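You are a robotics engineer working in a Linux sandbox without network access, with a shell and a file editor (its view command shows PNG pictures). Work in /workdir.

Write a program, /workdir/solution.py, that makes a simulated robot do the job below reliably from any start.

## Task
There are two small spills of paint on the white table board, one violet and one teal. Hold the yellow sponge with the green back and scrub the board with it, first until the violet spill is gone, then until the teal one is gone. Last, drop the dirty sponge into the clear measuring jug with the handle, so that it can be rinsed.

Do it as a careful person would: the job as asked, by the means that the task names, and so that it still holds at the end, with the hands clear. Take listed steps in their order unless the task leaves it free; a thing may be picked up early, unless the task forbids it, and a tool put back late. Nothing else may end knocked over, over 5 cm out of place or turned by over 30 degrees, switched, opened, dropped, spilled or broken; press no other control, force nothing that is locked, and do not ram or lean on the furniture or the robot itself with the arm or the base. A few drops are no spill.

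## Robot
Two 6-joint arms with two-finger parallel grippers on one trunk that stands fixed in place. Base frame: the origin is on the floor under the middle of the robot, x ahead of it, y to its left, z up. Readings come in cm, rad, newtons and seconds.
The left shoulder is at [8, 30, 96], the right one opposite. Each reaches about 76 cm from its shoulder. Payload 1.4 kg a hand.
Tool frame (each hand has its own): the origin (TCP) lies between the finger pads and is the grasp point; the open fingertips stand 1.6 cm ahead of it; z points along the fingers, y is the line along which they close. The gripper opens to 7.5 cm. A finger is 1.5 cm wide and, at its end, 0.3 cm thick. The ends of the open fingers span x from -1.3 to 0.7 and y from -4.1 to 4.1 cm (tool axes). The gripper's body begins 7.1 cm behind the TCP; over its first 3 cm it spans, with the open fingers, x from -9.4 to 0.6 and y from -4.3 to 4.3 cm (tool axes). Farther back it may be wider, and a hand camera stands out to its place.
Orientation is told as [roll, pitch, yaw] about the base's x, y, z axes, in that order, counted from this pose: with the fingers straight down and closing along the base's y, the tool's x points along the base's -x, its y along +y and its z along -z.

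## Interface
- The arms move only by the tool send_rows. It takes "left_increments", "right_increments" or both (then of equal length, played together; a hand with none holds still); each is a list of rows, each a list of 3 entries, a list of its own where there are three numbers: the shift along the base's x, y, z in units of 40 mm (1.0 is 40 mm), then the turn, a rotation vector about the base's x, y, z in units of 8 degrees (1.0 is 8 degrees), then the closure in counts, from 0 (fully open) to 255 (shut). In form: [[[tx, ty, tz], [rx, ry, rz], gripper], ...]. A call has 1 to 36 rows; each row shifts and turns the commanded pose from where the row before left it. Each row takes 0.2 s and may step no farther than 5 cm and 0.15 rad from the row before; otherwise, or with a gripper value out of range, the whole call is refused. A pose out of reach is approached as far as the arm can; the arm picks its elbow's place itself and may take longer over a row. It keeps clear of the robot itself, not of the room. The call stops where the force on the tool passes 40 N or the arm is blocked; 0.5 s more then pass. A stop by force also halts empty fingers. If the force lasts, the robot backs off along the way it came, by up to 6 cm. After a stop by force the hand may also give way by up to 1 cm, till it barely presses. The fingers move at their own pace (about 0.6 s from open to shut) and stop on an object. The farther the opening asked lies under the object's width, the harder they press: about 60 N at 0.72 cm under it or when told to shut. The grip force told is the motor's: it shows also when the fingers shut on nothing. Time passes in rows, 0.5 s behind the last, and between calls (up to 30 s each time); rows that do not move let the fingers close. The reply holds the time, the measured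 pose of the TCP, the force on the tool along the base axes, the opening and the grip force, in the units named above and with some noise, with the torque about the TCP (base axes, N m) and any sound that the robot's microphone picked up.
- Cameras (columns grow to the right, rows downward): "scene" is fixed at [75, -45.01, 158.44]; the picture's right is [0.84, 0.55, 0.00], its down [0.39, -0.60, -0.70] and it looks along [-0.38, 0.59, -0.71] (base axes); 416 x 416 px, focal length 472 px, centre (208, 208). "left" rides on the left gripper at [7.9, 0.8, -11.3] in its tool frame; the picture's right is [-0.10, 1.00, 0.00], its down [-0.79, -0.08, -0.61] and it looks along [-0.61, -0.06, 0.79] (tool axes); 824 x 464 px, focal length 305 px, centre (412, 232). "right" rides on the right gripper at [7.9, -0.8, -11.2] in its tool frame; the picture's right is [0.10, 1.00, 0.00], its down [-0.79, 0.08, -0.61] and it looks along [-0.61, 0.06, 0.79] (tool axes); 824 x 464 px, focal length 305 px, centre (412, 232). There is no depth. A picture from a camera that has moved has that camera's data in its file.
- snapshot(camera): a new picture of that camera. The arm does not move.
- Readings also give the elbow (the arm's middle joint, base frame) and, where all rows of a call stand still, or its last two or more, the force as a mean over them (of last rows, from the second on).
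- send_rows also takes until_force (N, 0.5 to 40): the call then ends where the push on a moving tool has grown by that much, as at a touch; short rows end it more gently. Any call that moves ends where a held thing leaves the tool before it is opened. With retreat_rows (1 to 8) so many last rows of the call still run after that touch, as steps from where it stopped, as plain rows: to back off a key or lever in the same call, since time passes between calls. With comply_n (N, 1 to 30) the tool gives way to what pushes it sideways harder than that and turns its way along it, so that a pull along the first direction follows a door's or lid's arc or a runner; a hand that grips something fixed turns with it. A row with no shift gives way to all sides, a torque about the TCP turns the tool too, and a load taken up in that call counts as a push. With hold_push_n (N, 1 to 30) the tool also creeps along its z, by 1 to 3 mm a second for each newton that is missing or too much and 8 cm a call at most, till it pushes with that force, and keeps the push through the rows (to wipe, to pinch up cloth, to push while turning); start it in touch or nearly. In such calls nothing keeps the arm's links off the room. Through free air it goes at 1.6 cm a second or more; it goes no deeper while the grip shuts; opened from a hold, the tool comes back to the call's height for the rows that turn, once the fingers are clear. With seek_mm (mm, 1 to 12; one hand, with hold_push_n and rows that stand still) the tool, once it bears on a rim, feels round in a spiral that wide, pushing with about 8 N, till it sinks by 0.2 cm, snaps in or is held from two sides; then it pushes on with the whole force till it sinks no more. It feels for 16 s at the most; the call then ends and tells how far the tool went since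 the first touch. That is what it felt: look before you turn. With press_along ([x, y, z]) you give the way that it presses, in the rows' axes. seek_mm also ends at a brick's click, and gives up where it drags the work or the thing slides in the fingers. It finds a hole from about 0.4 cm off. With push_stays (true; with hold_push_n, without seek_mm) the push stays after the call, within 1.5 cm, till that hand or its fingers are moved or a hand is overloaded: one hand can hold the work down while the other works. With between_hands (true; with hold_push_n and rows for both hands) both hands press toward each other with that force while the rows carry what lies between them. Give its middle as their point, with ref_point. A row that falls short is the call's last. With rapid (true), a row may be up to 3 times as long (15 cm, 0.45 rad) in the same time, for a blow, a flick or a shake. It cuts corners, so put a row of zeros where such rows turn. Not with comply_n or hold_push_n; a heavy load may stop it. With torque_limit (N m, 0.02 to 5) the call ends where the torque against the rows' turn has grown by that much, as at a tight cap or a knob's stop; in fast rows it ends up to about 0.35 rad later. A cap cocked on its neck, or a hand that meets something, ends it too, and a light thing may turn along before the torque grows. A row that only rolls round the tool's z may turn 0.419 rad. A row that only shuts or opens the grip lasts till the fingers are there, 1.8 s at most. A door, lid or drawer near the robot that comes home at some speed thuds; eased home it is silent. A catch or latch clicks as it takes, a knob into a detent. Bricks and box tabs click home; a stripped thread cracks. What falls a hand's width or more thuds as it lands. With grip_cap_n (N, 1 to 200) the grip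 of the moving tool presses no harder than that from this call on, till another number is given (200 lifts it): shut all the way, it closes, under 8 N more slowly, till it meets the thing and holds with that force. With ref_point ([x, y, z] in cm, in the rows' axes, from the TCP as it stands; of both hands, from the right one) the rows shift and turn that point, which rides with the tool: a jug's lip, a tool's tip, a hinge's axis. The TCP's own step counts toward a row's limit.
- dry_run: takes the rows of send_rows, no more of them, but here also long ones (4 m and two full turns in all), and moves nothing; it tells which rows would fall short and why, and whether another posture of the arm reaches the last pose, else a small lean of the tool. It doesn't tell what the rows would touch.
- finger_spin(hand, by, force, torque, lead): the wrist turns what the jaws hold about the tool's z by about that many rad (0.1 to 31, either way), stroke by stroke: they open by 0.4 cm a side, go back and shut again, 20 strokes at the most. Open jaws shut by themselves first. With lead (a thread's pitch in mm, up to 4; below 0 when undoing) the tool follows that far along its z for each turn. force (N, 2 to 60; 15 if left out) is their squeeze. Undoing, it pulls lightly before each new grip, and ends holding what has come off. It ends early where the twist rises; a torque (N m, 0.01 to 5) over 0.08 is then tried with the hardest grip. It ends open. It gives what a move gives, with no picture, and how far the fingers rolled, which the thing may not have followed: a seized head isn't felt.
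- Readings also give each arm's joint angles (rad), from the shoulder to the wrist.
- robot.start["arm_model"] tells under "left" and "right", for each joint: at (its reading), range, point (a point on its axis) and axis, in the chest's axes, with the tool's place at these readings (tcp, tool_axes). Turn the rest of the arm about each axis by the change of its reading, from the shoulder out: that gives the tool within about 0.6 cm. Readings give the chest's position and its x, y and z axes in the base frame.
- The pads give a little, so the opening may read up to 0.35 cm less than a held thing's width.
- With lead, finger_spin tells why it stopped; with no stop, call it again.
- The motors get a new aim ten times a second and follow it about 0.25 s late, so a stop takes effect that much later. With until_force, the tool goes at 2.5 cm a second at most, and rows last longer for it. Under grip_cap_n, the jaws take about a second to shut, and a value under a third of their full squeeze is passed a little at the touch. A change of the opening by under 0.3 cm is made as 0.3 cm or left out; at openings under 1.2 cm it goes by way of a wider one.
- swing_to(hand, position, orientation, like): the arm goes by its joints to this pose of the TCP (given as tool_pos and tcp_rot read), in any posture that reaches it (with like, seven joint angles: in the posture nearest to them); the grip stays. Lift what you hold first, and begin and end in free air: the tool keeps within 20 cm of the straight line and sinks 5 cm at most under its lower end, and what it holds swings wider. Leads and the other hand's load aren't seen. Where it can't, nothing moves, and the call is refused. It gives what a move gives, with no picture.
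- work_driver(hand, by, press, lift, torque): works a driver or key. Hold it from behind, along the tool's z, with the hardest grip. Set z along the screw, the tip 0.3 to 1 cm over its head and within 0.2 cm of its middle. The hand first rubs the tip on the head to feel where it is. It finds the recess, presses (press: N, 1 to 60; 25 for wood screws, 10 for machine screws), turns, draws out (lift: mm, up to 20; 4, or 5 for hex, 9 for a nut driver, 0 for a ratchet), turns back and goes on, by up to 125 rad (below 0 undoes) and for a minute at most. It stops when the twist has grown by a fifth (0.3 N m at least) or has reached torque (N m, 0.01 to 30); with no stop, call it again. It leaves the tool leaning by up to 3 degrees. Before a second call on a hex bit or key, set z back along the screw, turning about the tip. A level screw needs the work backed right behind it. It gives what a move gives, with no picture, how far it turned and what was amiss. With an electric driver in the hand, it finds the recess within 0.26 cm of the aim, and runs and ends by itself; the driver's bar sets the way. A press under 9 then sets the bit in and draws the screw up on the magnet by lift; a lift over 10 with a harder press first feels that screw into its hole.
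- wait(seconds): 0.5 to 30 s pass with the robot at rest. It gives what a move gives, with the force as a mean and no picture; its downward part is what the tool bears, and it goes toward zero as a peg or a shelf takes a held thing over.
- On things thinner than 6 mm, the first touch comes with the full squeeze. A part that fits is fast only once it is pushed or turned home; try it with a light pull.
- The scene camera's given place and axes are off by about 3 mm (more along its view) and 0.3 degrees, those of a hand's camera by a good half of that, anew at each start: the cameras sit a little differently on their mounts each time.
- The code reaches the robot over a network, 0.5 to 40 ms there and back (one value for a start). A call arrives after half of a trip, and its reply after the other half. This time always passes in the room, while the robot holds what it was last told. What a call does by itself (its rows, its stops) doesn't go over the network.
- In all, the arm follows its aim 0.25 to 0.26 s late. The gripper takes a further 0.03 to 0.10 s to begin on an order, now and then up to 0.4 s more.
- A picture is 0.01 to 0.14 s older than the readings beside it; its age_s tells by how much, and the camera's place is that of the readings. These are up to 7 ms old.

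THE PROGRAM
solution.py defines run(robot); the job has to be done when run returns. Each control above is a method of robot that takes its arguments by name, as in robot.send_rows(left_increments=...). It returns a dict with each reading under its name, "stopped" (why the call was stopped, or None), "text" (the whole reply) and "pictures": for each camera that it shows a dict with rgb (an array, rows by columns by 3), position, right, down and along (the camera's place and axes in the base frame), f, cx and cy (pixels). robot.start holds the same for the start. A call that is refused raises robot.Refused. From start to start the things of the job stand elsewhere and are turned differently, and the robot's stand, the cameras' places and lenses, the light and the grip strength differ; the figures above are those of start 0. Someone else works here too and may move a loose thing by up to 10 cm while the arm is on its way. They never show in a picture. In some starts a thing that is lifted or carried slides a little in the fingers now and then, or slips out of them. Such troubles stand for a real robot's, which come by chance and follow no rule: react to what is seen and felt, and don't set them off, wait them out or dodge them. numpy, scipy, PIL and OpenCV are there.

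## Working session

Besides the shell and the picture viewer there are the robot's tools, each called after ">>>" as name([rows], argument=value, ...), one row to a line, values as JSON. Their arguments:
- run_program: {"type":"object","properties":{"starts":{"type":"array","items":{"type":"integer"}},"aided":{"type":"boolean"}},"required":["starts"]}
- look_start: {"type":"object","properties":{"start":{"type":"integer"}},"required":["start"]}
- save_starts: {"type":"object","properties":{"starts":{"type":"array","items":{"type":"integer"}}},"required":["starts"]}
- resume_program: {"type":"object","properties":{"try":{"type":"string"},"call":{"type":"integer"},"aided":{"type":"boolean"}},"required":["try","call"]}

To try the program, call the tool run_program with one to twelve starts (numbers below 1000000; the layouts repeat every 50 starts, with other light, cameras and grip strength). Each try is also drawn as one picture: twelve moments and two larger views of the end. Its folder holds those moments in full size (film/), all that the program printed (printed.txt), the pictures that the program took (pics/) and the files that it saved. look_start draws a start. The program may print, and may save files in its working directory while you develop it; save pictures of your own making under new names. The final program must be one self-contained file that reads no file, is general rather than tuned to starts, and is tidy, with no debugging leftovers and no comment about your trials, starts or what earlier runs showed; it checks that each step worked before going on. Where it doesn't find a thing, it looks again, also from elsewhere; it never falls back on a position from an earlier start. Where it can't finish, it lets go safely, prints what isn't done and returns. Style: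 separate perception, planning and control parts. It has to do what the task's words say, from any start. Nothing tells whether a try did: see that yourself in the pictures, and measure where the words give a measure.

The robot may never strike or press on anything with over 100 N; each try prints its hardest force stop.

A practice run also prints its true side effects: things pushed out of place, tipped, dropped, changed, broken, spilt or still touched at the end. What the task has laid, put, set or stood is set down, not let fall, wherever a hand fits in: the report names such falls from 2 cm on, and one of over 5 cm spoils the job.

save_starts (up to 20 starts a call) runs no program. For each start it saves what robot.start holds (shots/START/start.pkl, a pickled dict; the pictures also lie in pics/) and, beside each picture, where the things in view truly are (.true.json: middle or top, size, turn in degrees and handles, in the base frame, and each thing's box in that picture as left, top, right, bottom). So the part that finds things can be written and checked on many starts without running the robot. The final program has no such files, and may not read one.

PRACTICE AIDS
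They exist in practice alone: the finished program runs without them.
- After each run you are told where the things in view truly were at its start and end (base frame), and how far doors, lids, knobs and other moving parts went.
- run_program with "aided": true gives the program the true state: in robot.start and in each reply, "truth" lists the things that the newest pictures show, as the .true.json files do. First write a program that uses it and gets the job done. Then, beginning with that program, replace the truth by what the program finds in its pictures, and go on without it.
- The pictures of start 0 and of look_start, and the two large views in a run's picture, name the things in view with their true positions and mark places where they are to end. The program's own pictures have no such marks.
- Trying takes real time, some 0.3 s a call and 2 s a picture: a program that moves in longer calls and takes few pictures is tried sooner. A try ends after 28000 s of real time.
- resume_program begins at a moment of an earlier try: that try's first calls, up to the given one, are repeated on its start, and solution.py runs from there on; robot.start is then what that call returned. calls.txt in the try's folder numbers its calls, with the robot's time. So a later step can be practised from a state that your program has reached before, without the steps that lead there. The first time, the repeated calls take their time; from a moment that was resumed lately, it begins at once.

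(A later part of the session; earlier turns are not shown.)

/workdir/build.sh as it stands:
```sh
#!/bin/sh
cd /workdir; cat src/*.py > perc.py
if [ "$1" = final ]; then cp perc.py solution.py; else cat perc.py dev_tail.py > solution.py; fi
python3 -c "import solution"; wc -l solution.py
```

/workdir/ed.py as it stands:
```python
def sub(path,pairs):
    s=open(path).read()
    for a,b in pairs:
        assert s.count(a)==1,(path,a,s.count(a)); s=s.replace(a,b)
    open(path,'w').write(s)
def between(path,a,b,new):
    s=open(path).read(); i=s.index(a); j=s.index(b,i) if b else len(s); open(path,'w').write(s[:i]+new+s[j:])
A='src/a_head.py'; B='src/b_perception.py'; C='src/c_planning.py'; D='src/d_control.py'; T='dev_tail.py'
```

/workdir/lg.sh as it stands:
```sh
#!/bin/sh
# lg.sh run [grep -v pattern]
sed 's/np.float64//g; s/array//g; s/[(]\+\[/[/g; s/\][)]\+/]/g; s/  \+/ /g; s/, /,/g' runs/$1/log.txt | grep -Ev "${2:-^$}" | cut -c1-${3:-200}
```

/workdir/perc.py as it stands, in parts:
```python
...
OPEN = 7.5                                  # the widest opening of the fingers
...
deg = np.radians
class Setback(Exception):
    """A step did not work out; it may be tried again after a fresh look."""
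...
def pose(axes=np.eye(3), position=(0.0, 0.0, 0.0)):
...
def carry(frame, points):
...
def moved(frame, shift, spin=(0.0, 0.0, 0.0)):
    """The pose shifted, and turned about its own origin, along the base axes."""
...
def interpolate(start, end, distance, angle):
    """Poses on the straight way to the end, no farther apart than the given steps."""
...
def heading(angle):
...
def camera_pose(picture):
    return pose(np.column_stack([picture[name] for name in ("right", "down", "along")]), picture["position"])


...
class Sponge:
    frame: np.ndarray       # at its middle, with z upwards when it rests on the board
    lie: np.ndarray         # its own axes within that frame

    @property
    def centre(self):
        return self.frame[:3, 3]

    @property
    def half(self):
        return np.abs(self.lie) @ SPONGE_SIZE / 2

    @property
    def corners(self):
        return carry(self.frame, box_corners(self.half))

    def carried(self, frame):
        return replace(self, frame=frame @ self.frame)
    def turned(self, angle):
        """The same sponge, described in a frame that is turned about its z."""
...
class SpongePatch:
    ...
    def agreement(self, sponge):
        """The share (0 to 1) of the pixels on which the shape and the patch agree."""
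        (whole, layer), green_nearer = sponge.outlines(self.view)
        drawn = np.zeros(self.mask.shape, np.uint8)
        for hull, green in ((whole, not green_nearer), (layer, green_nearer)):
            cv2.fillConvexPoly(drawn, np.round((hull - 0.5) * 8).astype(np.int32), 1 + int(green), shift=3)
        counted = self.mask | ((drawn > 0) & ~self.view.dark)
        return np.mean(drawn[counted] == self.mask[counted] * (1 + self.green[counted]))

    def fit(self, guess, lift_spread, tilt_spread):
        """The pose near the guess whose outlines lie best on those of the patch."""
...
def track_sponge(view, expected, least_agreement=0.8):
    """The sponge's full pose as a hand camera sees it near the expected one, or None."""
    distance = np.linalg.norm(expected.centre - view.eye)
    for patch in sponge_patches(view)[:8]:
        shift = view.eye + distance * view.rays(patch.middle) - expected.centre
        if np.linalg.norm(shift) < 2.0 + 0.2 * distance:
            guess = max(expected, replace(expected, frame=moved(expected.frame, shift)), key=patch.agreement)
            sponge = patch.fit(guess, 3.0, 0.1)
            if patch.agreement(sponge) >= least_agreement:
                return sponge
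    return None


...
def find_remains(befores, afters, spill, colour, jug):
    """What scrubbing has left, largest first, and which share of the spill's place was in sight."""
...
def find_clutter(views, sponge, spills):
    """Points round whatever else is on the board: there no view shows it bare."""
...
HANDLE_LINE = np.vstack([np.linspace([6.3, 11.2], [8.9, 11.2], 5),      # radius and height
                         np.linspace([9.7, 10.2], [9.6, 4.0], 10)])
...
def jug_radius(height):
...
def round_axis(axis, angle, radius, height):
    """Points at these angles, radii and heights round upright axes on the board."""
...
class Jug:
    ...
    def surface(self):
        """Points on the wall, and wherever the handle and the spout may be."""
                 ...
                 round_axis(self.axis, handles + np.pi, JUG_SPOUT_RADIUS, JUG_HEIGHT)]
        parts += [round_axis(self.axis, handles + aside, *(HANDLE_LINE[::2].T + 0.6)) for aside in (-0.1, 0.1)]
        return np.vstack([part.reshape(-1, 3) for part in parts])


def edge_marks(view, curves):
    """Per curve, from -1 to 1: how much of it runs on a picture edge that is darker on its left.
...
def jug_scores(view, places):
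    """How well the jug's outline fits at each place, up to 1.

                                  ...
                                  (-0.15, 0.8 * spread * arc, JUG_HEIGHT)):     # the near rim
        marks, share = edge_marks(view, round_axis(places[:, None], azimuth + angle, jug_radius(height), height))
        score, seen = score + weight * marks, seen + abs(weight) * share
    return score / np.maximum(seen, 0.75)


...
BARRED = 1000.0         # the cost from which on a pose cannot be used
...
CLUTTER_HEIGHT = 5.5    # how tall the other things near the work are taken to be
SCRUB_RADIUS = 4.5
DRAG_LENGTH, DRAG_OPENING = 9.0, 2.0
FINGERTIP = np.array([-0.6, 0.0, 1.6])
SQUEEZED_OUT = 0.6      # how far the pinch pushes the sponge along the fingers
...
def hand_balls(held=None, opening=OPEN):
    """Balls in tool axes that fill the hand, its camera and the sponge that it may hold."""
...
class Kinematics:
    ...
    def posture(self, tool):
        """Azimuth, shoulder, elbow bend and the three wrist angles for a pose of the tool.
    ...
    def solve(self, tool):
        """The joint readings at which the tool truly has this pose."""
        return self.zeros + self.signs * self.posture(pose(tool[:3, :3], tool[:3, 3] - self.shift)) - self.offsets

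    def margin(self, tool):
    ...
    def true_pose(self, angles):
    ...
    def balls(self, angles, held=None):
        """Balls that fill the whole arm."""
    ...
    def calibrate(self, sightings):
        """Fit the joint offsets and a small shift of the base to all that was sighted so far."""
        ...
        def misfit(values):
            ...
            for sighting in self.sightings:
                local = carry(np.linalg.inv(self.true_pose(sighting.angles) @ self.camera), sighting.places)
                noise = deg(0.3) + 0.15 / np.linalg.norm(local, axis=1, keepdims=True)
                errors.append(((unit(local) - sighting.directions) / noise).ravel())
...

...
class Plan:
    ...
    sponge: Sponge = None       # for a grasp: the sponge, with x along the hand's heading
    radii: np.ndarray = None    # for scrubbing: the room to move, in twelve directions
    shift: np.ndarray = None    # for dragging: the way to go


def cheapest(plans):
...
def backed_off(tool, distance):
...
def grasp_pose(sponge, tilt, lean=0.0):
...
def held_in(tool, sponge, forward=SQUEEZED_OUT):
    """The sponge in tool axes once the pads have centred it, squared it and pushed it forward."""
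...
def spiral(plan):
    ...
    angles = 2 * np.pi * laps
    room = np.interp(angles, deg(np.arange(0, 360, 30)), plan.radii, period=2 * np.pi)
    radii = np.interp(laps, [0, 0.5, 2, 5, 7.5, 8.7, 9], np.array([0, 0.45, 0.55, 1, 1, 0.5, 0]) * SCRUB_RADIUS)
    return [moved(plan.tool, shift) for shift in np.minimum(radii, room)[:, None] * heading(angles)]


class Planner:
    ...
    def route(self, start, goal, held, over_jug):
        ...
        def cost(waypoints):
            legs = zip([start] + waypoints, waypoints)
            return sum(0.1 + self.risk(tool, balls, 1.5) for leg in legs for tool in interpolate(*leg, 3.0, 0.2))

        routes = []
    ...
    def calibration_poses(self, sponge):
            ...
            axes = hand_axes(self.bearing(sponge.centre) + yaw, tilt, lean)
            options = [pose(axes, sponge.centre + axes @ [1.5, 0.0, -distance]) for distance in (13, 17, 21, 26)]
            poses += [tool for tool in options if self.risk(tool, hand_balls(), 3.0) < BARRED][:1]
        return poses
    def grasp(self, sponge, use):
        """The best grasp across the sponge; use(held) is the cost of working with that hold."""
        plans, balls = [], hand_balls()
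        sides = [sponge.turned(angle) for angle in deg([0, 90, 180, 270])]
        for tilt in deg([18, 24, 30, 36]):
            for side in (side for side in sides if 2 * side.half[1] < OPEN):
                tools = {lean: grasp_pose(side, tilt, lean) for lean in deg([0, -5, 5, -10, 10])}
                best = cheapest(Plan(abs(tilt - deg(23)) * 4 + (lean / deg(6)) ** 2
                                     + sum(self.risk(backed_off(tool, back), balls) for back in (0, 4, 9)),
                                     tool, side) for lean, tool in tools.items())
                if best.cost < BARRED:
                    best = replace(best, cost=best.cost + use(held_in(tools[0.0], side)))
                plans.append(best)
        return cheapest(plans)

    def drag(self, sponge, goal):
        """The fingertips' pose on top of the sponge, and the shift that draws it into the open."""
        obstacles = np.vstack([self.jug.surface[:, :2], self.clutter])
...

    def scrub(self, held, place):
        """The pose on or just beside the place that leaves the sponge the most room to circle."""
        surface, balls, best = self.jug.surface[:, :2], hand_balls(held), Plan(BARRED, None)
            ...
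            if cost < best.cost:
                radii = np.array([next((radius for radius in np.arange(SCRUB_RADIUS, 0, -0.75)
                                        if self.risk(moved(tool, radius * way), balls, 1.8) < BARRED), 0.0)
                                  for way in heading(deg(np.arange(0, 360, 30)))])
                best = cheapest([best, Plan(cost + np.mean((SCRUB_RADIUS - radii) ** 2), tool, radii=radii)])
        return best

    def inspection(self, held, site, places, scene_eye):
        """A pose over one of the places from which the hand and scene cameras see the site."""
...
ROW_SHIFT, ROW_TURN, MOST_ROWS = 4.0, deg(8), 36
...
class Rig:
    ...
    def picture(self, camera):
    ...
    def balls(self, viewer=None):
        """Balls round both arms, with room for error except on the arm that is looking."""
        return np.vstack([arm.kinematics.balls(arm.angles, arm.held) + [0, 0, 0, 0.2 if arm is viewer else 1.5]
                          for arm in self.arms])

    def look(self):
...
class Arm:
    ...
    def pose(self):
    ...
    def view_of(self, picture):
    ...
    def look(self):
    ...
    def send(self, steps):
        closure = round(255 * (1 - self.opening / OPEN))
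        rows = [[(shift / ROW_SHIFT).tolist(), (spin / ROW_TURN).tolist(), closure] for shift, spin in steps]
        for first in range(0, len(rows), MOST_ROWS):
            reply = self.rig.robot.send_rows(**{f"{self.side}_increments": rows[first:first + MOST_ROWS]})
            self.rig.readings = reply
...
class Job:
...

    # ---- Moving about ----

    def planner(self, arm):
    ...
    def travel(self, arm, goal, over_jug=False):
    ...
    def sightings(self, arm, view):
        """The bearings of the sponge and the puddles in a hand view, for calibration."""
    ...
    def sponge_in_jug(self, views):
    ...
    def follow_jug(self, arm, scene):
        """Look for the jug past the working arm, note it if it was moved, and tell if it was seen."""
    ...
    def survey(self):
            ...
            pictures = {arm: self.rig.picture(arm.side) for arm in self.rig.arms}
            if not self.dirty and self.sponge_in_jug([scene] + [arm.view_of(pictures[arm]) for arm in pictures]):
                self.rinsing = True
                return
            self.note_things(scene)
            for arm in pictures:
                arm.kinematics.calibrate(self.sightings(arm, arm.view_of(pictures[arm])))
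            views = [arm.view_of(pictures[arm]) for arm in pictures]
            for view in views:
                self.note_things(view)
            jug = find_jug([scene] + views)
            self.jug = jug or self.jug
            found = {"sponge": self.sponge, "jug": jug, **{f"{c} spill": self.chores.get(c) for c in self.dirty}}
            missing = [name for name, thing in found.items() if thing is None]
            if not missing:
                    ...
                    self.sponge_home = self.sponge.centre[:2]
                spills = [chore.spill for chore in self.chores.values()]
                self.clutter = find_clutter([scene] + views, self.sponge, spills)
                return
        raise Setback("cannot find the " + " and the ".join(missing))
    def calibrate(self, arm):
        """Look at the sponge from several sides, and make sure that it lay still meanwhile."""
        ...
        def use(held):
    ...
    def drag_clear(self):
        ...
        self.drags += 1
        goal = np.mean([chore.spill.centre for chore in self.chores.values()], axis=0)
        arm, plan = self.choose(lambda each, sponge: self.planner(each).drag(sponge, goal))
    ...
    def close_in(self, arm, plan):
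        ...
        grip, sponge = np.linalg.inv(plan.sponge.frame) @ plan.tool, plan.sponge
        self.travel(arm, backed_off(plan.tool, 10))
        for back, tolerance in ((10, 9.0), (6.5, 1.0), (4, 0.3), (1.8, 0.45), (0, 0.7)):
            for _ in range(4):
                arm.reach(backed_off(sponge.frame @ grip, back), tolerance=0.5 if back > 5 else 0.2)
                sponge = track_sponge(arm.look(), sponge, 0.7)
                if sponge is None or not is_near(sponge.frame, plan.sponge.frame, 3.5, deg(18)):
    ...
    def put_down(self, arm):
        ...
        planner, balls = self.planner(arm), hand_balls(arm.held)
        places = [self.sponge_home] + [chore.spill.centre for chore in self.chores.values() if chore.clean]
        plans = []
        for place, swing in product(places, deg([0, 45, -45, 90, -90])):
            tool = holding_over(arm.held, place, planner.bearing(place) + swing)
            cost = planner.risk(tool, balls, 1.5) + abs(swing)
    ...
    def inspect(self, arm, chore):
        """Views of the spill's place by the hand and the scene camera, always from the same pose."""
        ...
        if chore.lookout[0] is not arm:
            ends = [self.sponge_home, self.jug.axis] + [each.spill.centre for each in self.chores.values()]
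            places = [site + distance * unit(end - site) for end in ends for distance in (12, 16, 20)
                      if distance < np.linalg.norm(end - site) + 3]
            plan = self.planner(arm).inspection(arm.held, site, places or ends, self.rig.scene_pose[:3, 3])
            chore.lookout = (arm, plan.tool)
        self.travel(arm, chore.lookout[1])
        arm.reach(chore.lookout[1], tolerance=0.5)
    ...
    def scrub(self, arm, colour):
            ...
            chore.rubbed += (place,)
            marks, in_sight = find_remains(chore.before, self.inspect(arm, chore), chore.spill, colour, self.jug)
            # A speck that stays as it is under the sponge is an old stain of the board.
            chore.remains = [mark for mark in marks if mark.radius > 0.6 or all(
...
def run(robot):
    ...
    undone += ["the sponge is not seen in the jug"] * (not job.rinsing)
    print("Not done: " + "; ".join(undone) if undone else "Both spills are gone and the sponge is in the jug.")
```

```bash
cd /workdir && python3 - <<'E'
from ed import *
sub(B,[('''    return pose(np.column_stack([picture[name] for name in ("right", "down", "along")]), picture["position"])
''','''    axes = np.column_stack([picture[name] for name in ("right", "down", "along")])
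    return pose(axes, picture["position"])
'''),
('''            cv2.fillConvexPoly(drawn, np.round((hull - 0.5) * 8).astype(np.int32), 1 + int(green), shift=3)
''','''            eighths = np.round((hull - 0.5) * 8).astype(np.int32)
            cv2.fillConvexPoly(drawn, eighths, 1 + int(green), shift=3)
'''),
('''            guess = max(expected, replace(expected, frame=moved(expected.frame, shift)), key=patch.agreement)
            sponge = patch.fit(guess, 3.0, 0.1)
''','''            shifted = replace(expected, frame=moved(expected.frame, shift))
            sponge = patch.fit(max(expected, shifted, key=patch.agreement), 3.0, 0.1)
'''),
('''        parts += [round_axis(self.axis, handles + aside, *(HANDLE_LINE[::2].T + 0.6)) for aside in (-0.1, 0.1)]
''','''        parts += [round_axis(self.axis, handles + aside, *(HANDLE_LINE[::2].T + 0.6))
                  for aside in (-0.1, 0.1)]
'''),
('''        marks, share = edge_marks(view, round_axis(places[:, None], azimuth + angle, jug_radius(height), height))
''','''        curves = round_axis(places[:, None], azimuth + angle, jug_radius(height), height)
        marks, share = edge_marks(view, curves)
''')])
sub(C,[('''        return self.zeros + self.signs * self.posture(pose(tool[:3, :3], tool[:3, 3] - self.shift)) - self.offsets
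''','''        unshifted = pose(tool[:3, :3], tool[:3, 3] - self.shift)
        return self.zeros + self.signs * self.posture(unshifted) - self.offsets
'''),
('''                local = carry(np.linalg.inv(self.true_pose(sighting.angles) @ self.camera), sighting.places)
''','''                camera = self.true_pose(sighting.angles) @ self.camera
                local = carry(np.linalg.inv(camera), sighting.places)
'''),
('''    radii = np.interp(laps, [0, 0.5, 2, 5, 7.5, 8.7, 9], np.array([0, 0.45, 0.55, 1, 1, 0.5, 0]) * SCRUB_RADIUS)
''','''    radii = SCRUB_RADIUS * np.interp(laps, [0, 0.5, 2, 5, 7.5, 8.7, 9], [0, 0.45, 0.55, 1, 1, 0.5, 0])
'''),
('''            legs = zip([start] + waypoints, waypoints)
            return sum(0.1 + self.risk(tool, balls, 1.5) for leg in legs for tool in interpolate(*leg, 3.0, 0.2))
''','''            legs = [interpolate(*ends, 3.0, 0.2) for ends in zip([start] + waypoints, waypoints)]
            return sum(0.1 + self.risk(tool, balls, 1.5) for leg in legs for tool in leg)
'''),
('''            options = [pose(axes, sponge.centre + axes @ [1.5, 0.0, -distance]) for distance in (13, 17, 21, 26)]
''','''            options = [pose(axes, sponge.centre + axes @ [1.5, 0.0, -back]) for back in (13, 17, 21, 26)]
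'''),
('''        plans, balls = [], hand_balls()
        sides = [sponge.turned(angle) for angle in deg([0, 90, 180, 270])]
        for tilt in deg([18, 24, 30, 36]):
            for side in (side for side in sides if 2 * side.half[1] < OPEN):
                tools = {lean: grasp_pose(side, tilt, lean) for lean in deg([0, -5, 5, -10, 10])}
                best = cheapest(Plan(abs(tilt - deg(23)) * 4 + (lean / deg(6)) ** 2
                                     + sum(self.risk(backed_off(tool, back), balls) for back in (0, 4, 9)),
                                     tool, side) for lean, tool in tools.items())
                if best.cost < BARRED:
                    best = replace(best, cost=best.cost + use(held_in(tools[0.0], side)))
                plans.append(best)
        return cheapest(plans)
''','''        plans, balls = [], hand_balls()

        def option(side, tilt, lean):
            tool = grasp_pose(side, tilt, lean)
            risk = sum(self.risk(backed_off(tool, back), balls) for back in (0, 4, 9))
            return Plan(risk + 4 * abs(tilt - deg(23)) + (lean / deg(6)) ** 2, tool, side)

        sides = [sponge.turned(angle) for angle in deg([0, 90, 180, 270])]
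        for tilt, side in product(deg([18, 24, 30, 36]), [s for s in sides if 2 * s.half[1] < OPEN]):
            best = cheapest(option(side, tilt, lean) for lean in deg([0, -5, 5, -10, 10]))
            if best.cost < BARRED:
                best = replace(best, cost=best.cost + use(held_in(grasp_pose(side, tilt), side)))
            plans.append(best)
        return cheapest(plans)
'''),
('''                radii = np.array([next((radius for radius in np.arange(SCRUB_RADIUS, 0, -0.75)
                                        if self.risk(moved(tool, radius * way), balls, 1.8) < BARRED), 0.0)
                                  for way in heading(deg(np.arange(0, 360, 30)))])
                best = cheapest([best, Plan(cost + np.mean((SCRUB_RADIUS - radii) ** 2), tool, radii=radii)])
        return best
''','''                radii = np.array([self.free_run(tool, balls, way) for way in heading(COMPASS)])
                cost += np.mean((SCRUB_RADIUS - radii) ** 2)
                best = cheapest([best, Plan(cost, tool, radii=radii)])
        return best
'''),
('''    def scrub(self, held, place):
''','''    def free_run(self, tool, balls, way):
        """How far the scrubbing hand may go that way."""
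        return next((length for length in np.arange(SCRUB_RADIUS, 0, -0.75)
                     if self.risk(moved(tool, length * way), balls, 1.8) < BARRED), 0.0)

    def scrub(self, held, place):
'''),
('''    room = np.interp(angles, deg(np.arange(0, 360, 30)), plan.radii, period=2 * np.pi)
''','''    room = np.interp(angles, COMPASS, plan.radii, period=2 * np.pi)
'''),
('''SCRUB_RADIUS = 4.5
''','''SCRUB_RADIUS = 4.5
COMPASS = deg(np.arange(0, 360, 30))
'''),
('''the room to move, in twelve directions''','''the room to move, round the COMPASS'''),
])
sub(D,[('''        return np.vstack([arm.kinematics.balls(arm.angles, arm.held) + [0, 0, 0, 0.2 if arm is viewer else 1.5]
                          for arm in self.arms])
''','''        return np.vstack([arm.kinematics.balls(arm.angles, arm.held)
                          + [0, 0, 0, 0.2 if arm is viewer else 1.5] for arm in self.arms])
'''),
('''        rows = [[(shift / ROW_SHIFT).tolist(), (spin / ROW_TURN).tolist(), closure] for shift, spin in steps]
''','''        rows = [[(shift / ROW_SHIFT).tolist(), (spin / ROW_TURN).tolist(), closure]
                for shift, spin in steps]
'''),
('''            if not self.dirty and self.sponge_in_jug([scene] + [arm.view_of(pictures[arm]) for arm in pictures]):
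                self.rinsing = True
                return
''','''            views = [arm.view_of(pictures[arm]) for arm in pictures]
            if not self.dirty and self.sponge_in_jug([scene] + views):
                self.rinsing = True
                return
'''),
('''            for arm in pictures:
                arm.kinematics.calibrate(self.sightings(arm, arm.view_of(pictures[arm])))
''','''            for arm, view in zip(pictures, views):
                arm.kinematics.calibrate(self.sightings(arm, view))
'''),
('''            found = {"sponge": self.sponge, "jug": jug, **{f"{c} spill": self.chores.get(c) for c in self.dirty}}
''','''            found = {"sponge": self.sponge, "jug": jug}
            found.update({f"{colour} spill": self.chores.get(colour) for colour in self.dirty})
'''),
('''                spills = [chore.spill for chore in self.chores.values()]
                self.clutter = find_clutter([scene] + views, self.sponge, spills)
''','''                self.clutter = find_clutter([scene] + views, self.sponge, self.spills)
'''),
('''    # ---- Moving about ----
''','''    @property
    def spills(self):
        return [chore.spill for chore in self.chores.values()]

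    # ---- Moving about ----
'''),
('''np.mean([chore.spill.centre for chore in self.chores.values()], axis=0)''','''np.mean([spill.centre for spill in self.spills], axis=0)'''),
('''        places = [self.sponge_home] + [chore.spill.centre for chore in self.chores.values() if chore.clean]
        plans = []
        for place, swing in product(places, deg([0, 45, -45, 90, -90])):
''','''        cleaned = [chore.spill.centre for chore in self.chores.values() if chore.clean]
        plans = []
        for place, swing in product([self.sponge_home] + cleaned, deg([0, 45, -45, 90, -90])):
'''),
('''            ends = [self.sponge_home, self.jug.axis] + [each.spill.centre for each in self.chores.values()]
''','''            ends = [self.sponge_home, self.jug.axis] + [spill.centre for spill in self.spills]
'''),
('''            plan = self.planner(arm).inspection(arm.held, site, places or ends, self.rig.scene_pose[:3, 3])
            chore.lookout = (arm, plan.tool)
''','''            eye = self.rig.scene_pose[:3, 3]
            chore.lookout = (arm, self.planner(arm).inspection(arm.held, site, places or ends, eye).tool)
'''),
('''            marks, in_sight = find_remains(chore.before, self.inspect(arm, chore), chore.spill, colour, self.jug)
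''','''            after = self.inspect(arm, chore)
            marks, in_sight = find_remains(chore.before, after, chore.spill, colour, self.jug)
'''),
('''    print("Not done: " + "; ".join(undone) if undone else "Both spills are gone and the sponge is in the jug.")
''','''    if undone:
        print("Not done: " + "; ".join(undone) + ".")
    else:
        print("Both spills are gone and the sponge is in the jug.")
'''),
('''        self.travel(arm, backed_off(plan.tool, 10))
        for back''','''        self.travel(arm, backed_off(plan.tool, 10))
        self.follow_jug(arm, self.rig.look())
        if self.planner(arm).risk(plan.tool, hand_balls(), -1.0) >= BARRED:
            raise Setback("the jug was moved into the hand's way")
        for back'''),
])
E
./build.sh && awk 'length>106 {print FILENAME": "FNR": "length": "$0}' src/*.py; python3 t_perc.py 2>&1 | tail -5
```

```text
1511 solution.py
258 [145, 143, 134] ['sponge e1.2 ag0.92', 'teal [-0.4 -1.2] r3.8']
262 [129, 129, 102] ['sponge e1.0 ag0.88', 'violet [ 1.1 -0.7] r3.5']
264 [212, 207, 193] ['jug e1.2']
267 [148, 142, 132] ['sponge e0.7 ag0.88']
60 white range [129 121  88] [247 232 223] saturated []
```

>>> run_program(starts=[300,302,303,305,306,308,309,312,313,314,318,319], aided=false)

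```text
start 300: the program ran to its end; ended at 213 s after 150 calls; force stops 0; side effects: none; picture: runs/014_start300/film.png
truly, at the start (base frame, cm): sponge middle [45.1, -10.6, 77.6]; measuring jug middle [54.5, 22.4, 83.2], turned 75.0 degrees; paper towel middle [72.3, 44.7, 76.0], its own corners [[52.6, 43.1, 76.1], [73.9, 25.0, 76.0], [92.0, 46.2, 76.0], [70.8, 64.3, 76.1]], 100% lying open; spirit level middle [73.9, -5.3, 78.6], turned -45.0 degrees; dial middle [82.0, 21.2, 80.8], turned to 0.0 degrees (shut 0.0, open 355.0); cream grip mat middle [33.8, 72.0, 76.2], turned -35.0 degrees; paint tray middle [30.0, 72.5, 81.1], turned to 0.0 degrees (shut 0.0, open 360.0); timer middle [82.0, 21.2, 77.7], turned -45.0 degrees; wet bloom painting middle [35.0, 74.1, 83.6], turned -70.0 degrees
truly, at the end (base frame, cm): sponge middle [54.3, 21.3, 80.9]; measuring jug middle [54.5, 22.4, 83.2], turned 75.0 degrees; wet bloom painting middle [35.0, 74.1, 83.6], turned -70.0 degrees; paint tray middle [30.0, 72.5, 81.1], turned to 0.0 degrees (shut 0.0, open 360.0); cream grip mat middle [33.8, 72.0, 76.2], turned -35.0 degrees
truly, parts that move: dial turns from 0 (shut) to 355 (open) degrees: 0 at the start, 0 to 0 on the way, 0 at the end; paint tray turns from 0 (shut) to 360 (open) degrees: 0 at the start, 0 to 0 on the way, 0 at the end; medium pump slides from 0 (shut) to 13 (open) mm: -0 at the start, -0 to -0 on the way, -0 at the end; gas knob of the torch turns from 0 (shut) to 90 (open) degrees: 0 at the start, 0 to 0 on the way, 0 at the end
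Both spills are gone and the sponge is in the jug.

start 302: the program ran to its end; ended at 188 s after 122 calls; force stops 0; side effects: none; picture: runs/014_start302/film.png
truly, at the start (base frame, cm): sponge middle [41.6, -5.7, 77.6]; measuring jug middle [51.4, 15.7, 83.2], turned 127.0 degrees; paper towel middle [68.8, 41.1, 76.0], its own corners [[49.1, 39.6, 76.1], [70.3, 21.4, 76.0], [88.4, 42.7, 76.0], [67.2, 60.8, 76.1]], 100% lying open; spirit level middle [70.4, -8.8, 78.6], turned -45.0 degrees; dial middle [78.5, 17.7, 80.8], turned to 0.0 degrees (shut 0.0, open 355.0); cream grip mat middle [30.3, 68.5, 76.2], turned -35.0 degrees; paint tray middle [26.5, 69.0, 81.1], turned to 0.0 degrees (shut 0.0, open 360.0); timer middle [78.5, 17.7, 77.7], turned -45.0 degrees
truly, at the end (base frame, cm): sponge middle [52.7, 15.3, 81.2]; measuring jug middle [51.4, 15.7, 83.2], turned 127.0 degrees; paint tray middle [26.5, 69.0, 81.1], turned to 0.0 degrees (shut 0.0, open 360.0); cream grip mat middle [30.3, 68.5, 76.2], turned -35.0 degrees
truly, parts that move: dial turns from 0 (shut) to 355 (open) degrees: 0 at the start, 0 to 0 on the way, 0 at the end; paint tray turns from 0 (shut) to 360 (open) degrees: 0 at the start, 0 to 0 on the way, 0 at the end; medium pump slides from 0 (shut) to 13 (open) mm: -0 at the start, -0 to -0 on the way, -0 at the end; gas knob of the torch turns from 0 (shut) to 90 (open) degrees: 0 at the start, 0 to 0 on the way, 0 at the end; igniter of the torch slides from 0 (shut) to 4 (open) mm: -0 at the start, -0 to -0 on the way, -0 at the end
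Both spills are gone and the sponge is in the jug.

start 303: the program ran to its end; ended at 188 s after 123 calls; force stops 0; side effects: none; picture: runs/014_start303/film.png
truly, at the start (base frame, cm): sponge middle [40.9, -9.7, 77.6]; measuring jug middle [48.0, 21.5, 83.2], turned -77.0 degrees; spirit level middle [70.4, -8.8, 78.6], turned -45.0 degrees; paint tray middle [26.5, 69.0, 81.1], turned to 0.0 degrees (shut 0.0, open 360.0); cream grip mat middle [30.3, 68.5, 76.2], turned -35.0 degrees; paper towel middle [68.8, 41.1, 76.0], its own corners [[49.1, 39.6, 76.1], [70.3, 21.4, 76.0], [88.4, 42.7, 76.0], [67.2, 60.8, 76.1]], 100% lying open
truly, at the end (base frame, cm): sponge middle [47.2, 23.1, 81.1]; measuring jug middle [48.0, 21.5, 83.2], turned -77.0 degrees; paint tray middle [26.5, 69.0, 81.1], turned to 0.0 degrees (shut 0.0, open 360.0); cream grip mat middle [30.3, 68.5, 76.2], turned -35.0 degrees
truly, parts that move: paint tray turns from 0 (shut) to 360 (open) degrees: 0 at the start, 0 to 0 on the way, 0 at the end; dial turns from 0 (shut) to 355 (open) degrees: 0 at the start, 0 to 0 on the way, 0 at the end; medium pump slides from 0 (shut) to 13 (open) mm: -0 at the start, -0 to -0 on the way, -0 at the end; gas knob of the torch turns from 0 (shut) to 90 (open) degrees: 0 at the start, 0 to 0 on the way, 0 at the end; igniter of the torch slides from 0 (shut) to 4 (open) mm: -0 at the start, -0 to -0 on the way, -0 at the end
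Both spills are gone and the sponge is in the jug.

start 305: the program ran to its end; ended at 189 s after 126 calls; force stops 0; side effects: none; picture: runs/014_start305/film.png
truly, at the start (base frame, cm): sponge middle [52.5, -8.6, 77.6]; measuring jug middle [49.7, 18.5, 83.2], turned 67.0 degrees; paper towel middle [72.3, 37.6, 76.0], its own corners [[52.6, 36.0, 76.1], [73.9, 17.9, 76.0], [92.0, 39.1, 76.0], [70.8, 57.2, 76.1]], 100% lying open; paint tray middle [30.0, 65.5, 81.1], turned to 0.0 degrees (shut 0.0, open 360.0); cream grip mat middle [33.8, 65.0, 76.2], turned -35.0 degrees; spirit level middle [73.9, -12.4, 78.6], turned -45.0 degrees
truly, at the end (base frame, cm): sponge middle [49.1, 17.5, 81.3]; measuring jug middle [49.7, 18.5, 83.2], turned 67.0 degrees; wet bloom painting middle [35.0, 67.0, 83.6], turned -70.0 degrees; paint tray middle [30.0, 65.5, 81.1], turned to 0.0 degrees (shut 0.0, open 360.0); cream grip mat middle [33.8, 65.0, 76.2], turned -35.0 degrees
truly, parts that move: paint tray turns from 0 (shut) to 360 (open) degrees: 0 at the start, 0 to 0 on the way, 0 at the end; dial turns from 0 (shut) to 355 (open) degrees: 0 at the start, 0 to 0 on the way, 0 at the end; gas knob of the torch turns from 0 (shut) to 90 (open) degrees: 0 at the start, 0 to 0 on the way, 0 at the end; igniter of the torch slides from 0 (shut) to 4 (open) mm: -0 at the start, -0 to -0 on the way, -0 at the end
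Both spills are gone and the sponge is in the jug.

start 306: the program ran to its end; ended at 183 s after 122 calls; force stops 0; side effects: none; picture: runs/014_start306/film.png
truly, at the start (base frame, cm): sponge middle [49.4, -11.5, 77.6]; measuring jug middle [53.3, 13.1, 83.2], turned 38.0 degrees; paper towel middle [68.8, 34.0, 76.0], its own corners [[49.1, 32.5, 76.1], [70.3, 14.4, 76.0], [88.4, 35.6, 76.0], [67.2, 53.7, 76.1]], 100% lying open; cream grip mat middle [30.3, 61.4, 76.2], turned -35.0 degrees; spirit level middle [70.4, -15.9, 78.6], turned -45.0 degrees; paint tray middle [26.5, 61.9, 81.1], turned to 0.0 degrees (shut 0.0, open 360.0); dial middle [78.5, 10.6, 80.8], turned to 0.0 degrees (shut 0.0, open 355.0); timer middle [78.5, 10.6, 77.7], turned -45.0 degrees
truly, at the end (base frame, cm): sponge middle [52.4, 12.3, 80.9]; measuring jug middle [53.3, 13.1, 83.2], turned 38.0 degrees; wet bloom painting middle [31.5, 63.5, 83.6], turned -70.0 degrees; paint tray middle [26.5, 61.9, 81.1], turned to 0.0 degrees (shut 0.0, open 360.0); cream grip mat middle [30.3, 61.4, 76.2], turned -35.0 degrees
truly, parts that move: paint tray turns from 0 (shut) to 360 (open) degrees: 0 at the start, 0 to 0 on the way, 0 at the end; dial turns from 0 (shut) to 355 (open) degrees: 0 at the start, 0 to 0 on the way, 0 at the end; gas knob of the torch turns from 0 (shut) to 90 (open) degrees: 0 at the start, 0 to 0 on the way, 0 at the end; igniter of the torch slides from 0 (shut) to 4 (open) mm: -0 at the start, -0 to -0 on the way, -0 at the end
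Both spills are gone and the sponge is in the jug.

start 308: the program ran to its end; ended at 249 s after 163 calls; force stops 0; side effects: none; picture: runs/014_start308/film.png
truly, at the start (base frame, cm): sponge middle [49.4, -19.6, 77.6]; measuring jug middle [57.2, 10.5, 83.2], turned -58.0 degrees; paint tray middle [33.6, 61.9, 81.1], turned to 0.0 degrees (shut 0.0, open 360.0); cream grip mat middle [37.3, 61.4, 76.2], turned -35.0 degrees; wet bloom painting middle [38.5, 63.5, 83.6], turned -70.0 degrees; paper towel middle [75.8, 34.0, 76.0], its own corners [[56.2, 32.5, 76.1], [77.4, 14.4, 76.0], [95.5, 35.6, 76.0], [74.3, 53.7, 76.1]], 100% lying open; spirit level middle [77.4, -15.9, 78.6], turned -45.0 degrees
truly, at the end (base frame, cm): sponge middle [56.7, 11.9, 80.9]; measuring jug middle [57.2, 10.5, 83.2], turned -58.0 degrees; paint tray middle [33.6, 61.9, 81.1], turned to 0.0 degrees (shut 0.0, open 360.0); wet bloom painting middle [38.5, 63.5, 83.6], turned -70.0 degrees; turntable middle [33.4, 61.6, 77.9], turned -45.0 degrees; cream grip mat middle [37.3, 61.4, 76.2], turned -35.0 degrees
truly, parts that move: paint tray turns from 0 (shut) to 360 (open) degrees: 0 at the start, 0 to 0 on the way, 0 at the end; dial turns from 0 (shut) to 355 (open) degrees: 0 at the start, 0 to 0 on the way, 0 at the end; gas knob of the torch turns from 0 (shut) to 90 (open) degrees: 0 at the start, 0 to 0 on the way, 0 at the end; igniter of the torch slides from 0 (shut) to 4 (open) mm: -0 at the start, -0 to -0 on the way, -0 at the end
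Both spills are gone and the sponge is in the jug.

start 309: the program ran to its end; ended at 316 s after 207 calls; force stops 0; side effects: none; picture: runs/014_start309/film.png
truly, at the start (base frame, cm): sponge middle [47.2, -10.3, 77.6]; measuring jug middle [70.9, 15.6, 83.2], turned 136.0 degrees; paint tray middle [37.1, 65.5, 81.1], turned to 0.0 degrees (shut 0.0, open 360.0); cream grip mat middle [40.9, 65.0, 76.2], turned -35.0 degrees; wet bloom painting middle [42.1, 67.0, 83.6], turned -70.0 degrees; paper towel middle [79.4, 37.6, 76.0], its own corners [[59.7, 36.0, 76.1], [80.9, 17.9, 76.0], [99.0, 39.1, 76.0], [77.8, 57.2, 76.1]], 100% lying open
truly, at the end (base frame, cm): sponge middle [71.5, 14.8, 81.1]; measuring jug middle [70.9, 15.6, 83.2], turned 136.0 degrees; paint tray middle [37.1, 65.5, 81.1], turned to 0.0 degrees (shut 0.0, open 360.0); wet bloom painting middle [42.1, 67.0, 83.6], turned -70.0 degrees; turntable middle [37.0, 65.1, 77.9], turned -45.0 degrees; cream grip mat middle [40.9, 65.0, 76.2], turned -35.0 degrees
truly, parts that move: paint tray turns from 0 (shut) to 360 (open) degrees: 0 at the start, 0 to 0 on the way, 0 at the end; dial turns from 0 (shut) to 355 (open) degrees: 0 at the start, 0 to 0 on the way, 0 at the end; medium pump slides from 0 (shut) to 13 (open) mm: -0 at the start, -0 to -0 on the way, -0 at the end; gas knob of the torch turns from 0 (shut) to 90 (open) degrees: 0 at the start, 0 to 0 on the way, 0 at the end; spray cleaner trigger turns from 0 (shut) to 20 (open) degrees: -0 at the start, -0 to -0 on the way, -0 at the end; igniter of the torch slides from 0 (shut) to 4 (open) mm: -0 at the start, -0 to -0 on the way, -0 at the end
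Setback: this hold does not reach the jug
Both spills are gone and the sponge is in the jug.

start 312: the program ran to its end; ended at 183 s after 116 calls; force stops 0; side effects: none; picture: runs/014_start312/film.png
truly, at the start (base frame, cm): sponge middle [37.5, -3.5, 77.6]; measuring jug middle [53.6, 24.1, 83.2], turned 48.0 degrees; paper towel middle [72.3, 44.7, 76.0], its own corners [[52.6, 43.1, 76.1], [73.9, 25.0, 76.0], [92.0, 46.2, 76.0], [70.8, 64.3, 76.1]], 100% lying open; spirit level middle [73.9, -5.3, 78.6], turned -45.0 degrees; cream grip mat middle [33.8, 72.0, 76.2], turned -35.0 degrees; paint tray middle [30.0, 72.5, 81.1], turned to 0.0 degrees (shut 0.0, open 360.0); dial middle [82.0, 21.2, 80.8], turned to 0.0 degrees (shut 0.0, open 355.0); wet bloom painting middle [35.0, 74.1, 83.6], turned -70.0 degrees; timer middle [82.0, 21.2, 77.7], turned -45.0 degrees
truly, at the end (base frame, cm): sponge middle [53.5, 23.9, 81.1]; measuring jug middle [53.6, 24.1, 83.2], turned 49.0 degrees; paint tray middle [30.0, 72.5, 81.1], turned to 0.0 degrees (shut 0.0, open 360.0); wet bloom painting middle [35.0, 74.1, 83.6], turned -70.0 degrees; cream grip mat middle [33.8, 72.0, 76.2], turned -35.0 degrees
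truly, parts that move: paint tray turns from 0 (shut) to 360 (open) degrees: 0 at the start, 0 to 0 on the way, 0 at the end; dial turns from 0 (shut) to 355 (open) degrees: 0 at the start, 0 to 0 on the way, 0 at the end; blower switch slides from 0 (shut) to 14 (open) mm: 0 at the start, 0 to 0 on the way, 0 at the end; medium pump slides from 0 (shut) to 13 (open) mm: -0 at the start, -0 to -0 on the way, -0 at the end; gas knob of the torch turns from 0 (shut) to 90 (open) degrees: 0 at the start, 0 to 0 on the way, 0 at the end; igniter of the torch slides from 0 (shut) to 4 (open) mm: -0 at the start, -0 to -0 on the way, -0 at the end
Both spills are gone and the sponge is in the jug.

start 313: the program ran to its end; ended at 184 s after 119 calls; force stops 0; side effects: none; picture: runs/014_start313/film.png
truly, at the start (base frame, cm): sponge middle [45.6, -8.6, 77.6]; measuring jug middle [50.3, 20.4, 83.2], turned -136.0 degrees; paper towel middle [68.8, 41.1, 76.0], its own corners [[49.1, 39.6, 76.1], [70.3, 21.4, 76.0], [88.4, 42.7, 76.0], [67.2, 60.8, 76.1]], 100% lying open; spirit level middle [70.4, -8.8, 78.6], turned -45.0 degrees; dial middle [78.5, 17.7, 80.8], turned to 0.0 degrees (shut 0.0, open 355.0); cream grip mat middle [30.3, 68.5, 76.2], turned -35.0 degrees; timer middle [78.5, 17.7, 77.7], turned -45.0 degrees
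truly, at the end (base frame, cm): sponge middle [51.8, 21.4, 81.1]; measuring jug middle [50.3, 20.4, 83.2], turned -136.0 degrees; paint tray middle [26.5, 69.0, 81.1], turned to 0.0 degrees (shut 0.0, open 360.0); cream grip mat middle [30.3, 68.5, 76.2], turned -35.0 degrees
truly, parts that move: dial turns from 0 (shut) to 355 (open) degrees: 0 at the start, 0 to 0 on the way, 0 at the end; paint tray turns from 0 (shut) to 360 (open) degrees: 0 at the start, 0 to 0 on the way, 0 at the end; medium pump slides from 0 (shut) to 13 (open) mm: -0 at the start, -0 to -0 on the way, -0 at the end; gas knob of the torch turns from 0 (shut) to 90 (open) degrees: 0 at the start, 0 to 0 on the way, 0 at the end; igniter of the torch slides from 0 (shut) to 4 (open) mm: -0 at the start, -0 to -0 on the way, -0 at the end; spray cleaner trigger turns from 0 (shut) to 20 (open) degrees: -0 at the start, -0 to -0 on the way, -0 at the end
Both spills are gone and the sponge is in the jug.

start 314: the program ran to its end; ended at 244 s after 150 calls; force stops 0; side effects: none; picture: runs/014_start314/film.png
truly, at the start (base frame, cm): sponge middle [47.7, -3.7, 77.6]; measuring jug middle [60.9, 16.0, 83.2], turned 149.0 degrees; paper towel middle [68.8, 41.1, 76.0], its own corners [[49.1, 39.6, 76.1], [70.3, 21.4, 76.0], [88.4, 42.7, 76.0], [67.2, 60.8, 76.1]], 100% lying open; spirit level middle [70.4, -8.8, 78.6], turned -45.0 degrees; cream grip mat middle [30.3, 68.5, 76.2], turned -35.0 degrees; dial middle [78.5, 17.7, 80.8], turned to 0.0 degrees (shut 0.0, open 355.0); paint tray middle [26.5, 69.0, 81.1], turned to 0.0 degrees (shut 0.0, open 360.0); timer middle [78.5, 17.7, 77.7], turned -45.0 degrees
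truly, at the end (base frame, cm): sponge middle [61.8, 15.4, 81.1]; measuring jug middle [60.9, 16.0, 83.2], turned 149.0 degrees; paint tray middle [26.5, 69.0, 81.1], turned to 0.0 degrees (shut 0.0, open 360.0); cream grip mat middle [30.3, 68.5, 76.2], turned -35.0 degrees
truly, parts that move: dial turns from 0 (shut) to 355 (open) degrees: 0 at the start, 0 to 0 on the way, 0 at the end; paint tray turns from 0 (shut) to 360 (open) degrees: 0 at the start, 0 to 0 on the way, 0 at the end; blower switch slides from 0 (shut) to 14 (open) mm: 0 at the start, 0 to 0 on the way, 0 at the end; medium pump slides from 0 (shut) to 13 (open) mm: -0 at the start, -0 to -0 on the way, -0 at the end; gas knob of the torch turns from 0 (shut) to 90 (open) degrees: 0 at the start, 0 to 0 on the way, 0 at the end; igniter of the torch slides from 0 (shut) to 4 (open) mm: -0 at the start, -0 to -0 on the way, -0 at the end; spray cleaner trigger turns from 0 (shut) to 20 (open) degrees: -0 at the start, -0 to -0 on the way, -0 at the end
Both spills are gone and the sponge is in the jug.

start 318: the program ran to its end; ended at 191 s after 131 calls; force stops 0; side effects: none; picture: runs/014_start318/film.png
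truly, at the start (base frame, cm): sponge middle [54.1, 0.9, 77.6]; measuring jug middle [58.8, 20.0, 83.2], turned 57.0 degrees; paper towel middle [75.8, 41.1, 76.0], its own corners [[56.2, 39.6, 76.1], [77.4, 21.4, 76.0], [95.5, 42.7, 76.0], [74.3, 60.8, 76.1]], 100% lying open; paint tray middle [33.6, 69.0, 81.1], turned to 0.0 degrees (shut 0.0, open 360.0); cream grip mat middle [37.3, 68.5, 76.2], turned -35.0 degrees; spirit level middle [77.4, -8.8, 78.6], turned -45.0 degrees
truly, at the end (base frame, cm): sponge middle [58.1, 19.1, 80.9]; measuring jug middle [58.8, 20.0, 83.2], turned 57.0 degrees; paint tray middle [33.6, 69.0, 81.1], turned to 0.0 degrees (shut 0.0, open 360.0); wet bloom painting middle [38.5, 70.6, 83.6], turned -70.0 degrees; turntable middle [33.4, 68.7, 77.9], turned -45.0 degrees; cream grip mat middle [37.3, 68.5, 76.2], turned -35.0 degrees
truly, parts that move: paint tray turns from 0 (shut) to 360 (open) degrees: 0 at the start, 0 to 0 on the way, 0 at the end; dial turns from 0 (shut) to 355 (open) degrees: 0 at the start, 0 to 0 on the way, 0 at the end; medium pump slides from 0 (shut) to 13 (open) mm: -0 at the start, -0 to -0 on the way, -0 at the end; gas knob of the torch turns from 0 (shut) to 90 (open) degrees: 0 at the start, 0 to 0 on the way, 0 at the end; igniter of the torch slides from 0 (shut) to 4 (open) mm: -0 at the start, -0 to -0 on the way, -0 at the end
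Both spills are gone and the sponge is in the jug.

start 319: the program ran to its end; ended at 186 s after 121 calls; force stops 0; side effects: none; picture: runs/014_start319/film.png
truly, at the start (base frame, cm): sponge middle [46.5, -11.7, 77.6]; measuring jug middle [62.9, 16.0, 83.2], turned -40.0 degrees; paper towel middle [72.3, 37.6, 76.0], its own corners [[52.6, 36.0, 76.1], [73.9, 17.9, 76.0], [92.0, 39.1, 76.0], [70.8, 57.2, 76.1]], 100% lying open; paint tray middle [30.0, 65.5, 81.1], turned to 0.0 degrees (shut 0.0, open 360.0); cream grip mat middle [33.8, 65.0, 76.2], turned -35.0 degrees; spirit level middle [73.9, -12.4, 78.6], turned -45.0 degrees
truly, at the end (base frame, cm): sponge middle [62.1, 17.2, 80.9]; measuring jug middle [62.9, 16.1, 83.2], turned -40.0 degrees; wet bloom painting middle [35.0, 67.0, 83.6], turned -70.0 degrees; paint tray middle [30.0, 65.5, 81.1], turned to 0.0 degrees (shut 0.0, open 360.0); cream grip mat middle [33.8, 65.0, 76.2], turned -35.0 degrees
truly, parts that move: paint tray turns from 0 (shut) to 360 (open) degrees: 0 at the start, 0 to 0 on the way, 0 at the end; dial turns from 0 (shut) to 355 (open) degrees: 0 at the start, 0 to 0 on the way, 0 at the end; gas knob of the torch turns from 0 (shut) to 90 (open) degrees: 0 at the start, 0 to 0 on the way, 0 at the end; igniter of the torch slides from 0 (shut) to 4 (open) mm: -0 at the start, -0 to -0 on the way, -0 at the end; spray cleaner trigger turns from 0 (shut) to 20 (open) degrees: -0 at the start, -0 to -0 on the way, -0 at the end
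Both spills are gone and the sponge is in the jug.
```

```bash
cd /workdir; python3 chk.py runs/014_start300 2>/dev/null || true; python3 chk.py 014_start300 014_start302 014_start303 014_start305 014_start306 014_start308; cp tmp/m.png tmp/ma.png; python3 chk.py 014_start309 014_start312 014_start313 014_start314 014_start318 014_start319; for r in 300 308 309 314; do echo == $r; ./lg.sh 014_start$r '^ *[0-9.]+ +[0-9]+ (hold|jug|calib|down|injug|release)' 190; done
```

```text
== 300
 9.8 7 survey rinsing False sponge [ 44.84,-10.73,77.6 ],[0.,0.,1.] true [nan nan nan] {'violet': [40.08,9.08],True),'teal': [ 58.47,-12.13],True)}
 34.9 25 survey rinsing False sponge [ 44.84,-10.73,77.6 ],[0.,0.,1.] true [nan nan nan] {'violet': [40.08,9.08],True),'teal': [ 58.47,-12.13],True)}
 34.9 25 choose right 0.3 [ 44.84 -10.73 78.4 ] [-25. 24. -0.] shift None clutter 17.2
 54.4 45 closed in err in tool [-0.18 0.11 -0.03] seen-plan [-0.07 0.03 -0.02] seen-true [nan nan nan]
 54.4 46 STOP stopped in row 3 (right hand): the held thing left the tool; the commanded pose is now the
 73.1 66 STOP stopped in row 1 (right hand): the held thing left the tool; the commanded pose is now the
 74.9 66 SETBACK in touch_down the right arm stopped in row 1 (right hand): the held thing left the tool; the commanded pose is now the measured one
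 91.1 86 spiral [4.5 3.75 3.75 4.5 4.5 4.5 4.5 4.5 4.5 4.5 4.5 4.5 ] 0.1
132.0 97 remains violet [] insight 1.00 ['21_right','22_scene','31_right','32_scene']
152.0 121 spiral [4.5 4.5 4.5 4.5 4.5 4.5 4.5 4.5 4.5 4.5 4.5 4.5] 0.0
193.1 132 remains teal [] insight 1.00 ['34_right','35_scene','40_right','41_scene']
213.3 150 survey rinsing True sponge None true [nan nan nan] {'violet': [40.08,9.08],True),'teal': [ 58.47,-12.13],True)}
== 308
 10.2 7 survey rinsing False sponge [ 49.11,-19.38,77.6 ],[0.,0.,1.] true [nan nan nan] {'violet': [43.65,-1.19],True),'teal': [ 61.93,-22.35],True)}
 35.0 26 survey rinsing False sponge [ 49.11,-19.39,77.6 ],[0.,0.,1.] true [nan nan nan] {'violet': [43.65,-1.19],True),'teal': [ 61.93,-22.35],True)}
 35.0 26 choose right 1.8 [ 49.11 -19.39 78.4 ] [23. 30. 0.] shift None clutter 6.1
 45.7 38 closed in err in tool [-0.07 0.05 0.08] seen-plan [-0.12 -0. -0.06] seen-true [nan nan nan]
 45.7 39 STOP stopped in row 3 (right hand): the held thing left the tool; the commanded pose is now the
 48.9 41 STOP stopped in row 3 (right hand): the held thing left the tool; the commanded pose is now the
 67.6 63 spiral [4.5 4.5 4.5 4.5 4.5 4.5 4.5 4.5 4.5 4.5 4.5 4.5] 0.0
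102.8 69 STOP stopped in row 6 (right hand): the held thing left the tool; the commanded pose is now the
104.8 69 SETBACK in rub the right arm stopped in row 6 (right hand): the held thing left the tool; the commanded pose is now the measured one
117.3 85 spiral [4.5 4.5 4.5 4.5 4.5 4.5 4.5 4.5 4.5 4.5 4.5 4.5] 0.0
117.3 86 STOP stopped in row 4 (right hand): the held thing left the tool; the commanded pose is now the
119.1 86 SETBACK in rub the right arm stopped in row 4 (right hand): the held thing left the tool; the commanded pose is now the measured one
132.1 103 spiral [4.5 4.5 4.5 4.5 4.5 4.5 4.5 4.5 4.5 4.5 4.5 4.5] 0.0
171.8 113 remains violet [] insight 1.00 ['21_right','22_scene','35_right','36_scene']
186.4 131 spiral [3. 3. 4.5 4.5 4.5 4.5 4.5 4.5 4.5 4.5 4.5 3.75] 0.4
227.0 142 remains teal [] insight 1.00 ['38_right','39_scene','44_right','45_scene']
248.5 163 survey rinsing True sponge None true [nan nan nan] {'violet': [43.65,-1.19],True),'teal': [ 61.93,-22.35],True)}
== 309
 10.1 7 survey rinsing False sponge [ 47.36,-10.26,77.6 ],[0.,0.,1.] true [nan nan nan] {'violet': [47.59,2.11],True),'teal': [ 65.84,-19.06],True)}
 35.1 25 survey rinsing False sponge [ 47.36,-10.25,77.6 ],[0.,0.,1.] true [nan nan nan] {'violet': [47.59,2.11],True),'teal': [ 65.84,-19.06],True)}
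 35.1 25 choose right 56.9 [ 47.36 -10.25 78.4 ] [-39. 36. -0.] shift None clutter 16.6
 48.1 38 closed in err in tool [ 0.04 -0.04 0.25] seen-plan [-0.12 -0.21 -0.72] seen-true [nan nan nan]
 72.8 63 spiral [4.5 4.5 4.5 4.5 4.5 4.5 4.5 4.5 4.5 4.5 4.5 4.5] 0.0
113.9 74 remains violet [[42.67,1.04],(0.36))] insight 1.00 ['21_right','22_scene','27_right','28_scene']
127.8 90 spiral [4.5 4.5 4.5 4.5 4.5 4.5 4.5 4.5 4.5 4.5 4.5 4.5] 0.0
169.1 101 remains violet [] insight 1.00 ['21_right','22_scene','33_right','34_scene']
187.0 121 spiral [4.5 4.5 4.5 4.5 4.5 4.5 4.5 4.5 4.5 4.5 4.5 4.5] 0.0
228.1 132 remains teal [] insight 1.00 ['36_right','37_scene','42_right','43_scene']
228.1 132 SETBACK in drop this hold does not reach the jug
250.7 149 survey rinsing False sponge [47.45,2.14,77.6 ],[0.,0.,1.] true [nan nan nan] {'violet': [47.59,2.11],True),'teal': [ 65.84,-19.06],True)}
272.9 165 survey rinsing False sponge [47.45,2.15,77.6 ],[0.,0.,1.] true [nan nan nan] {'violet': [47.59,2.11],True),'teal': [ 65.84,-19.06],True)}
272.9 165 choose left 0.1 [47.45 2.15 78.4 ] [36. 18. -0.] shift None clutter 14.2
290.8 182 closed in err in tool [ 0.04 -0.12 -0.01] seen-plan [-0.48 -0.24 0.5 ] seen-true [nan nan nan]
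290.8 183 STOP stopped in row 1 (left hand): the held thing left the tool; the commanded pose is now the 
315.6 207 survey rinsing True sponge None true [nan nan nan] {'violet': [47.59,2.11],True),'teal': [ 65.84,-19.06],True)}
== 314
 9.8 7 survey rinsing False sponge [46.93,-2.64,77.6 ],[0.,0.,1.] true [nan nan nan] {'violet': [36.24,6.7 ],True),'teal': [ 54.3 ,-14.38],True)}
 32.7 23 survey rinsing False sponge [46.92,-2.63,77.6 ],[0.,0.,1.] true [nan nan nan] {'violet': [36.24,6.7 ],True),'teal': [ 54.3 ,-14.38],True)}
 32.7 23 choose right -0.3 [46.92 -2.63 78.4 ] [79. 18. -0.] shift None clutter 3.3
 49.7 40 closed in err in tool [-0.14 -0.32 -0.36] seen-plan [ 0.01 0.03 -0.03] seen-true [nan nan nan]
 49.7 41 STOP stopped in row 4 (right hand): the held thing left the tool; the commanded pose is now the
 69.8 63 spiral [4.5 4.5 4.5 4.5 4.5 4.5 4.5 4.5 4.5 4.5 4.5 4.5] 0.0
110.6 74 remains violet [[33.46,9.1 ],(0.46))] insight 1.00 ['20_right','21_scene','26_right','27_scene']
123.8 89 spiral [4.5 4.5 4.5 4.5 4.5 4.5 4.5 4.5 4.5 4.5 4.5 4.5] 0.0
164.9 100 remains violet [] insight 1.00 ['20_right','21_scene','32_right','33_scene']
182.2 120 spiral [4.5 4.5 4.5 4.5 4.5 4.5 4.5 4.5 4.5 4.5 4.5 4.5] 0.0
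221.9 130 remains teal [] insight 1.00 ['35_right','36_scene','41_right','42_scene']
243.7 150 survey rinsing True sponge None true [nan nan nan] {'violet': [36.24,6.7 ],True),'teal': [ 54.3 ,-14.38],True)}
```

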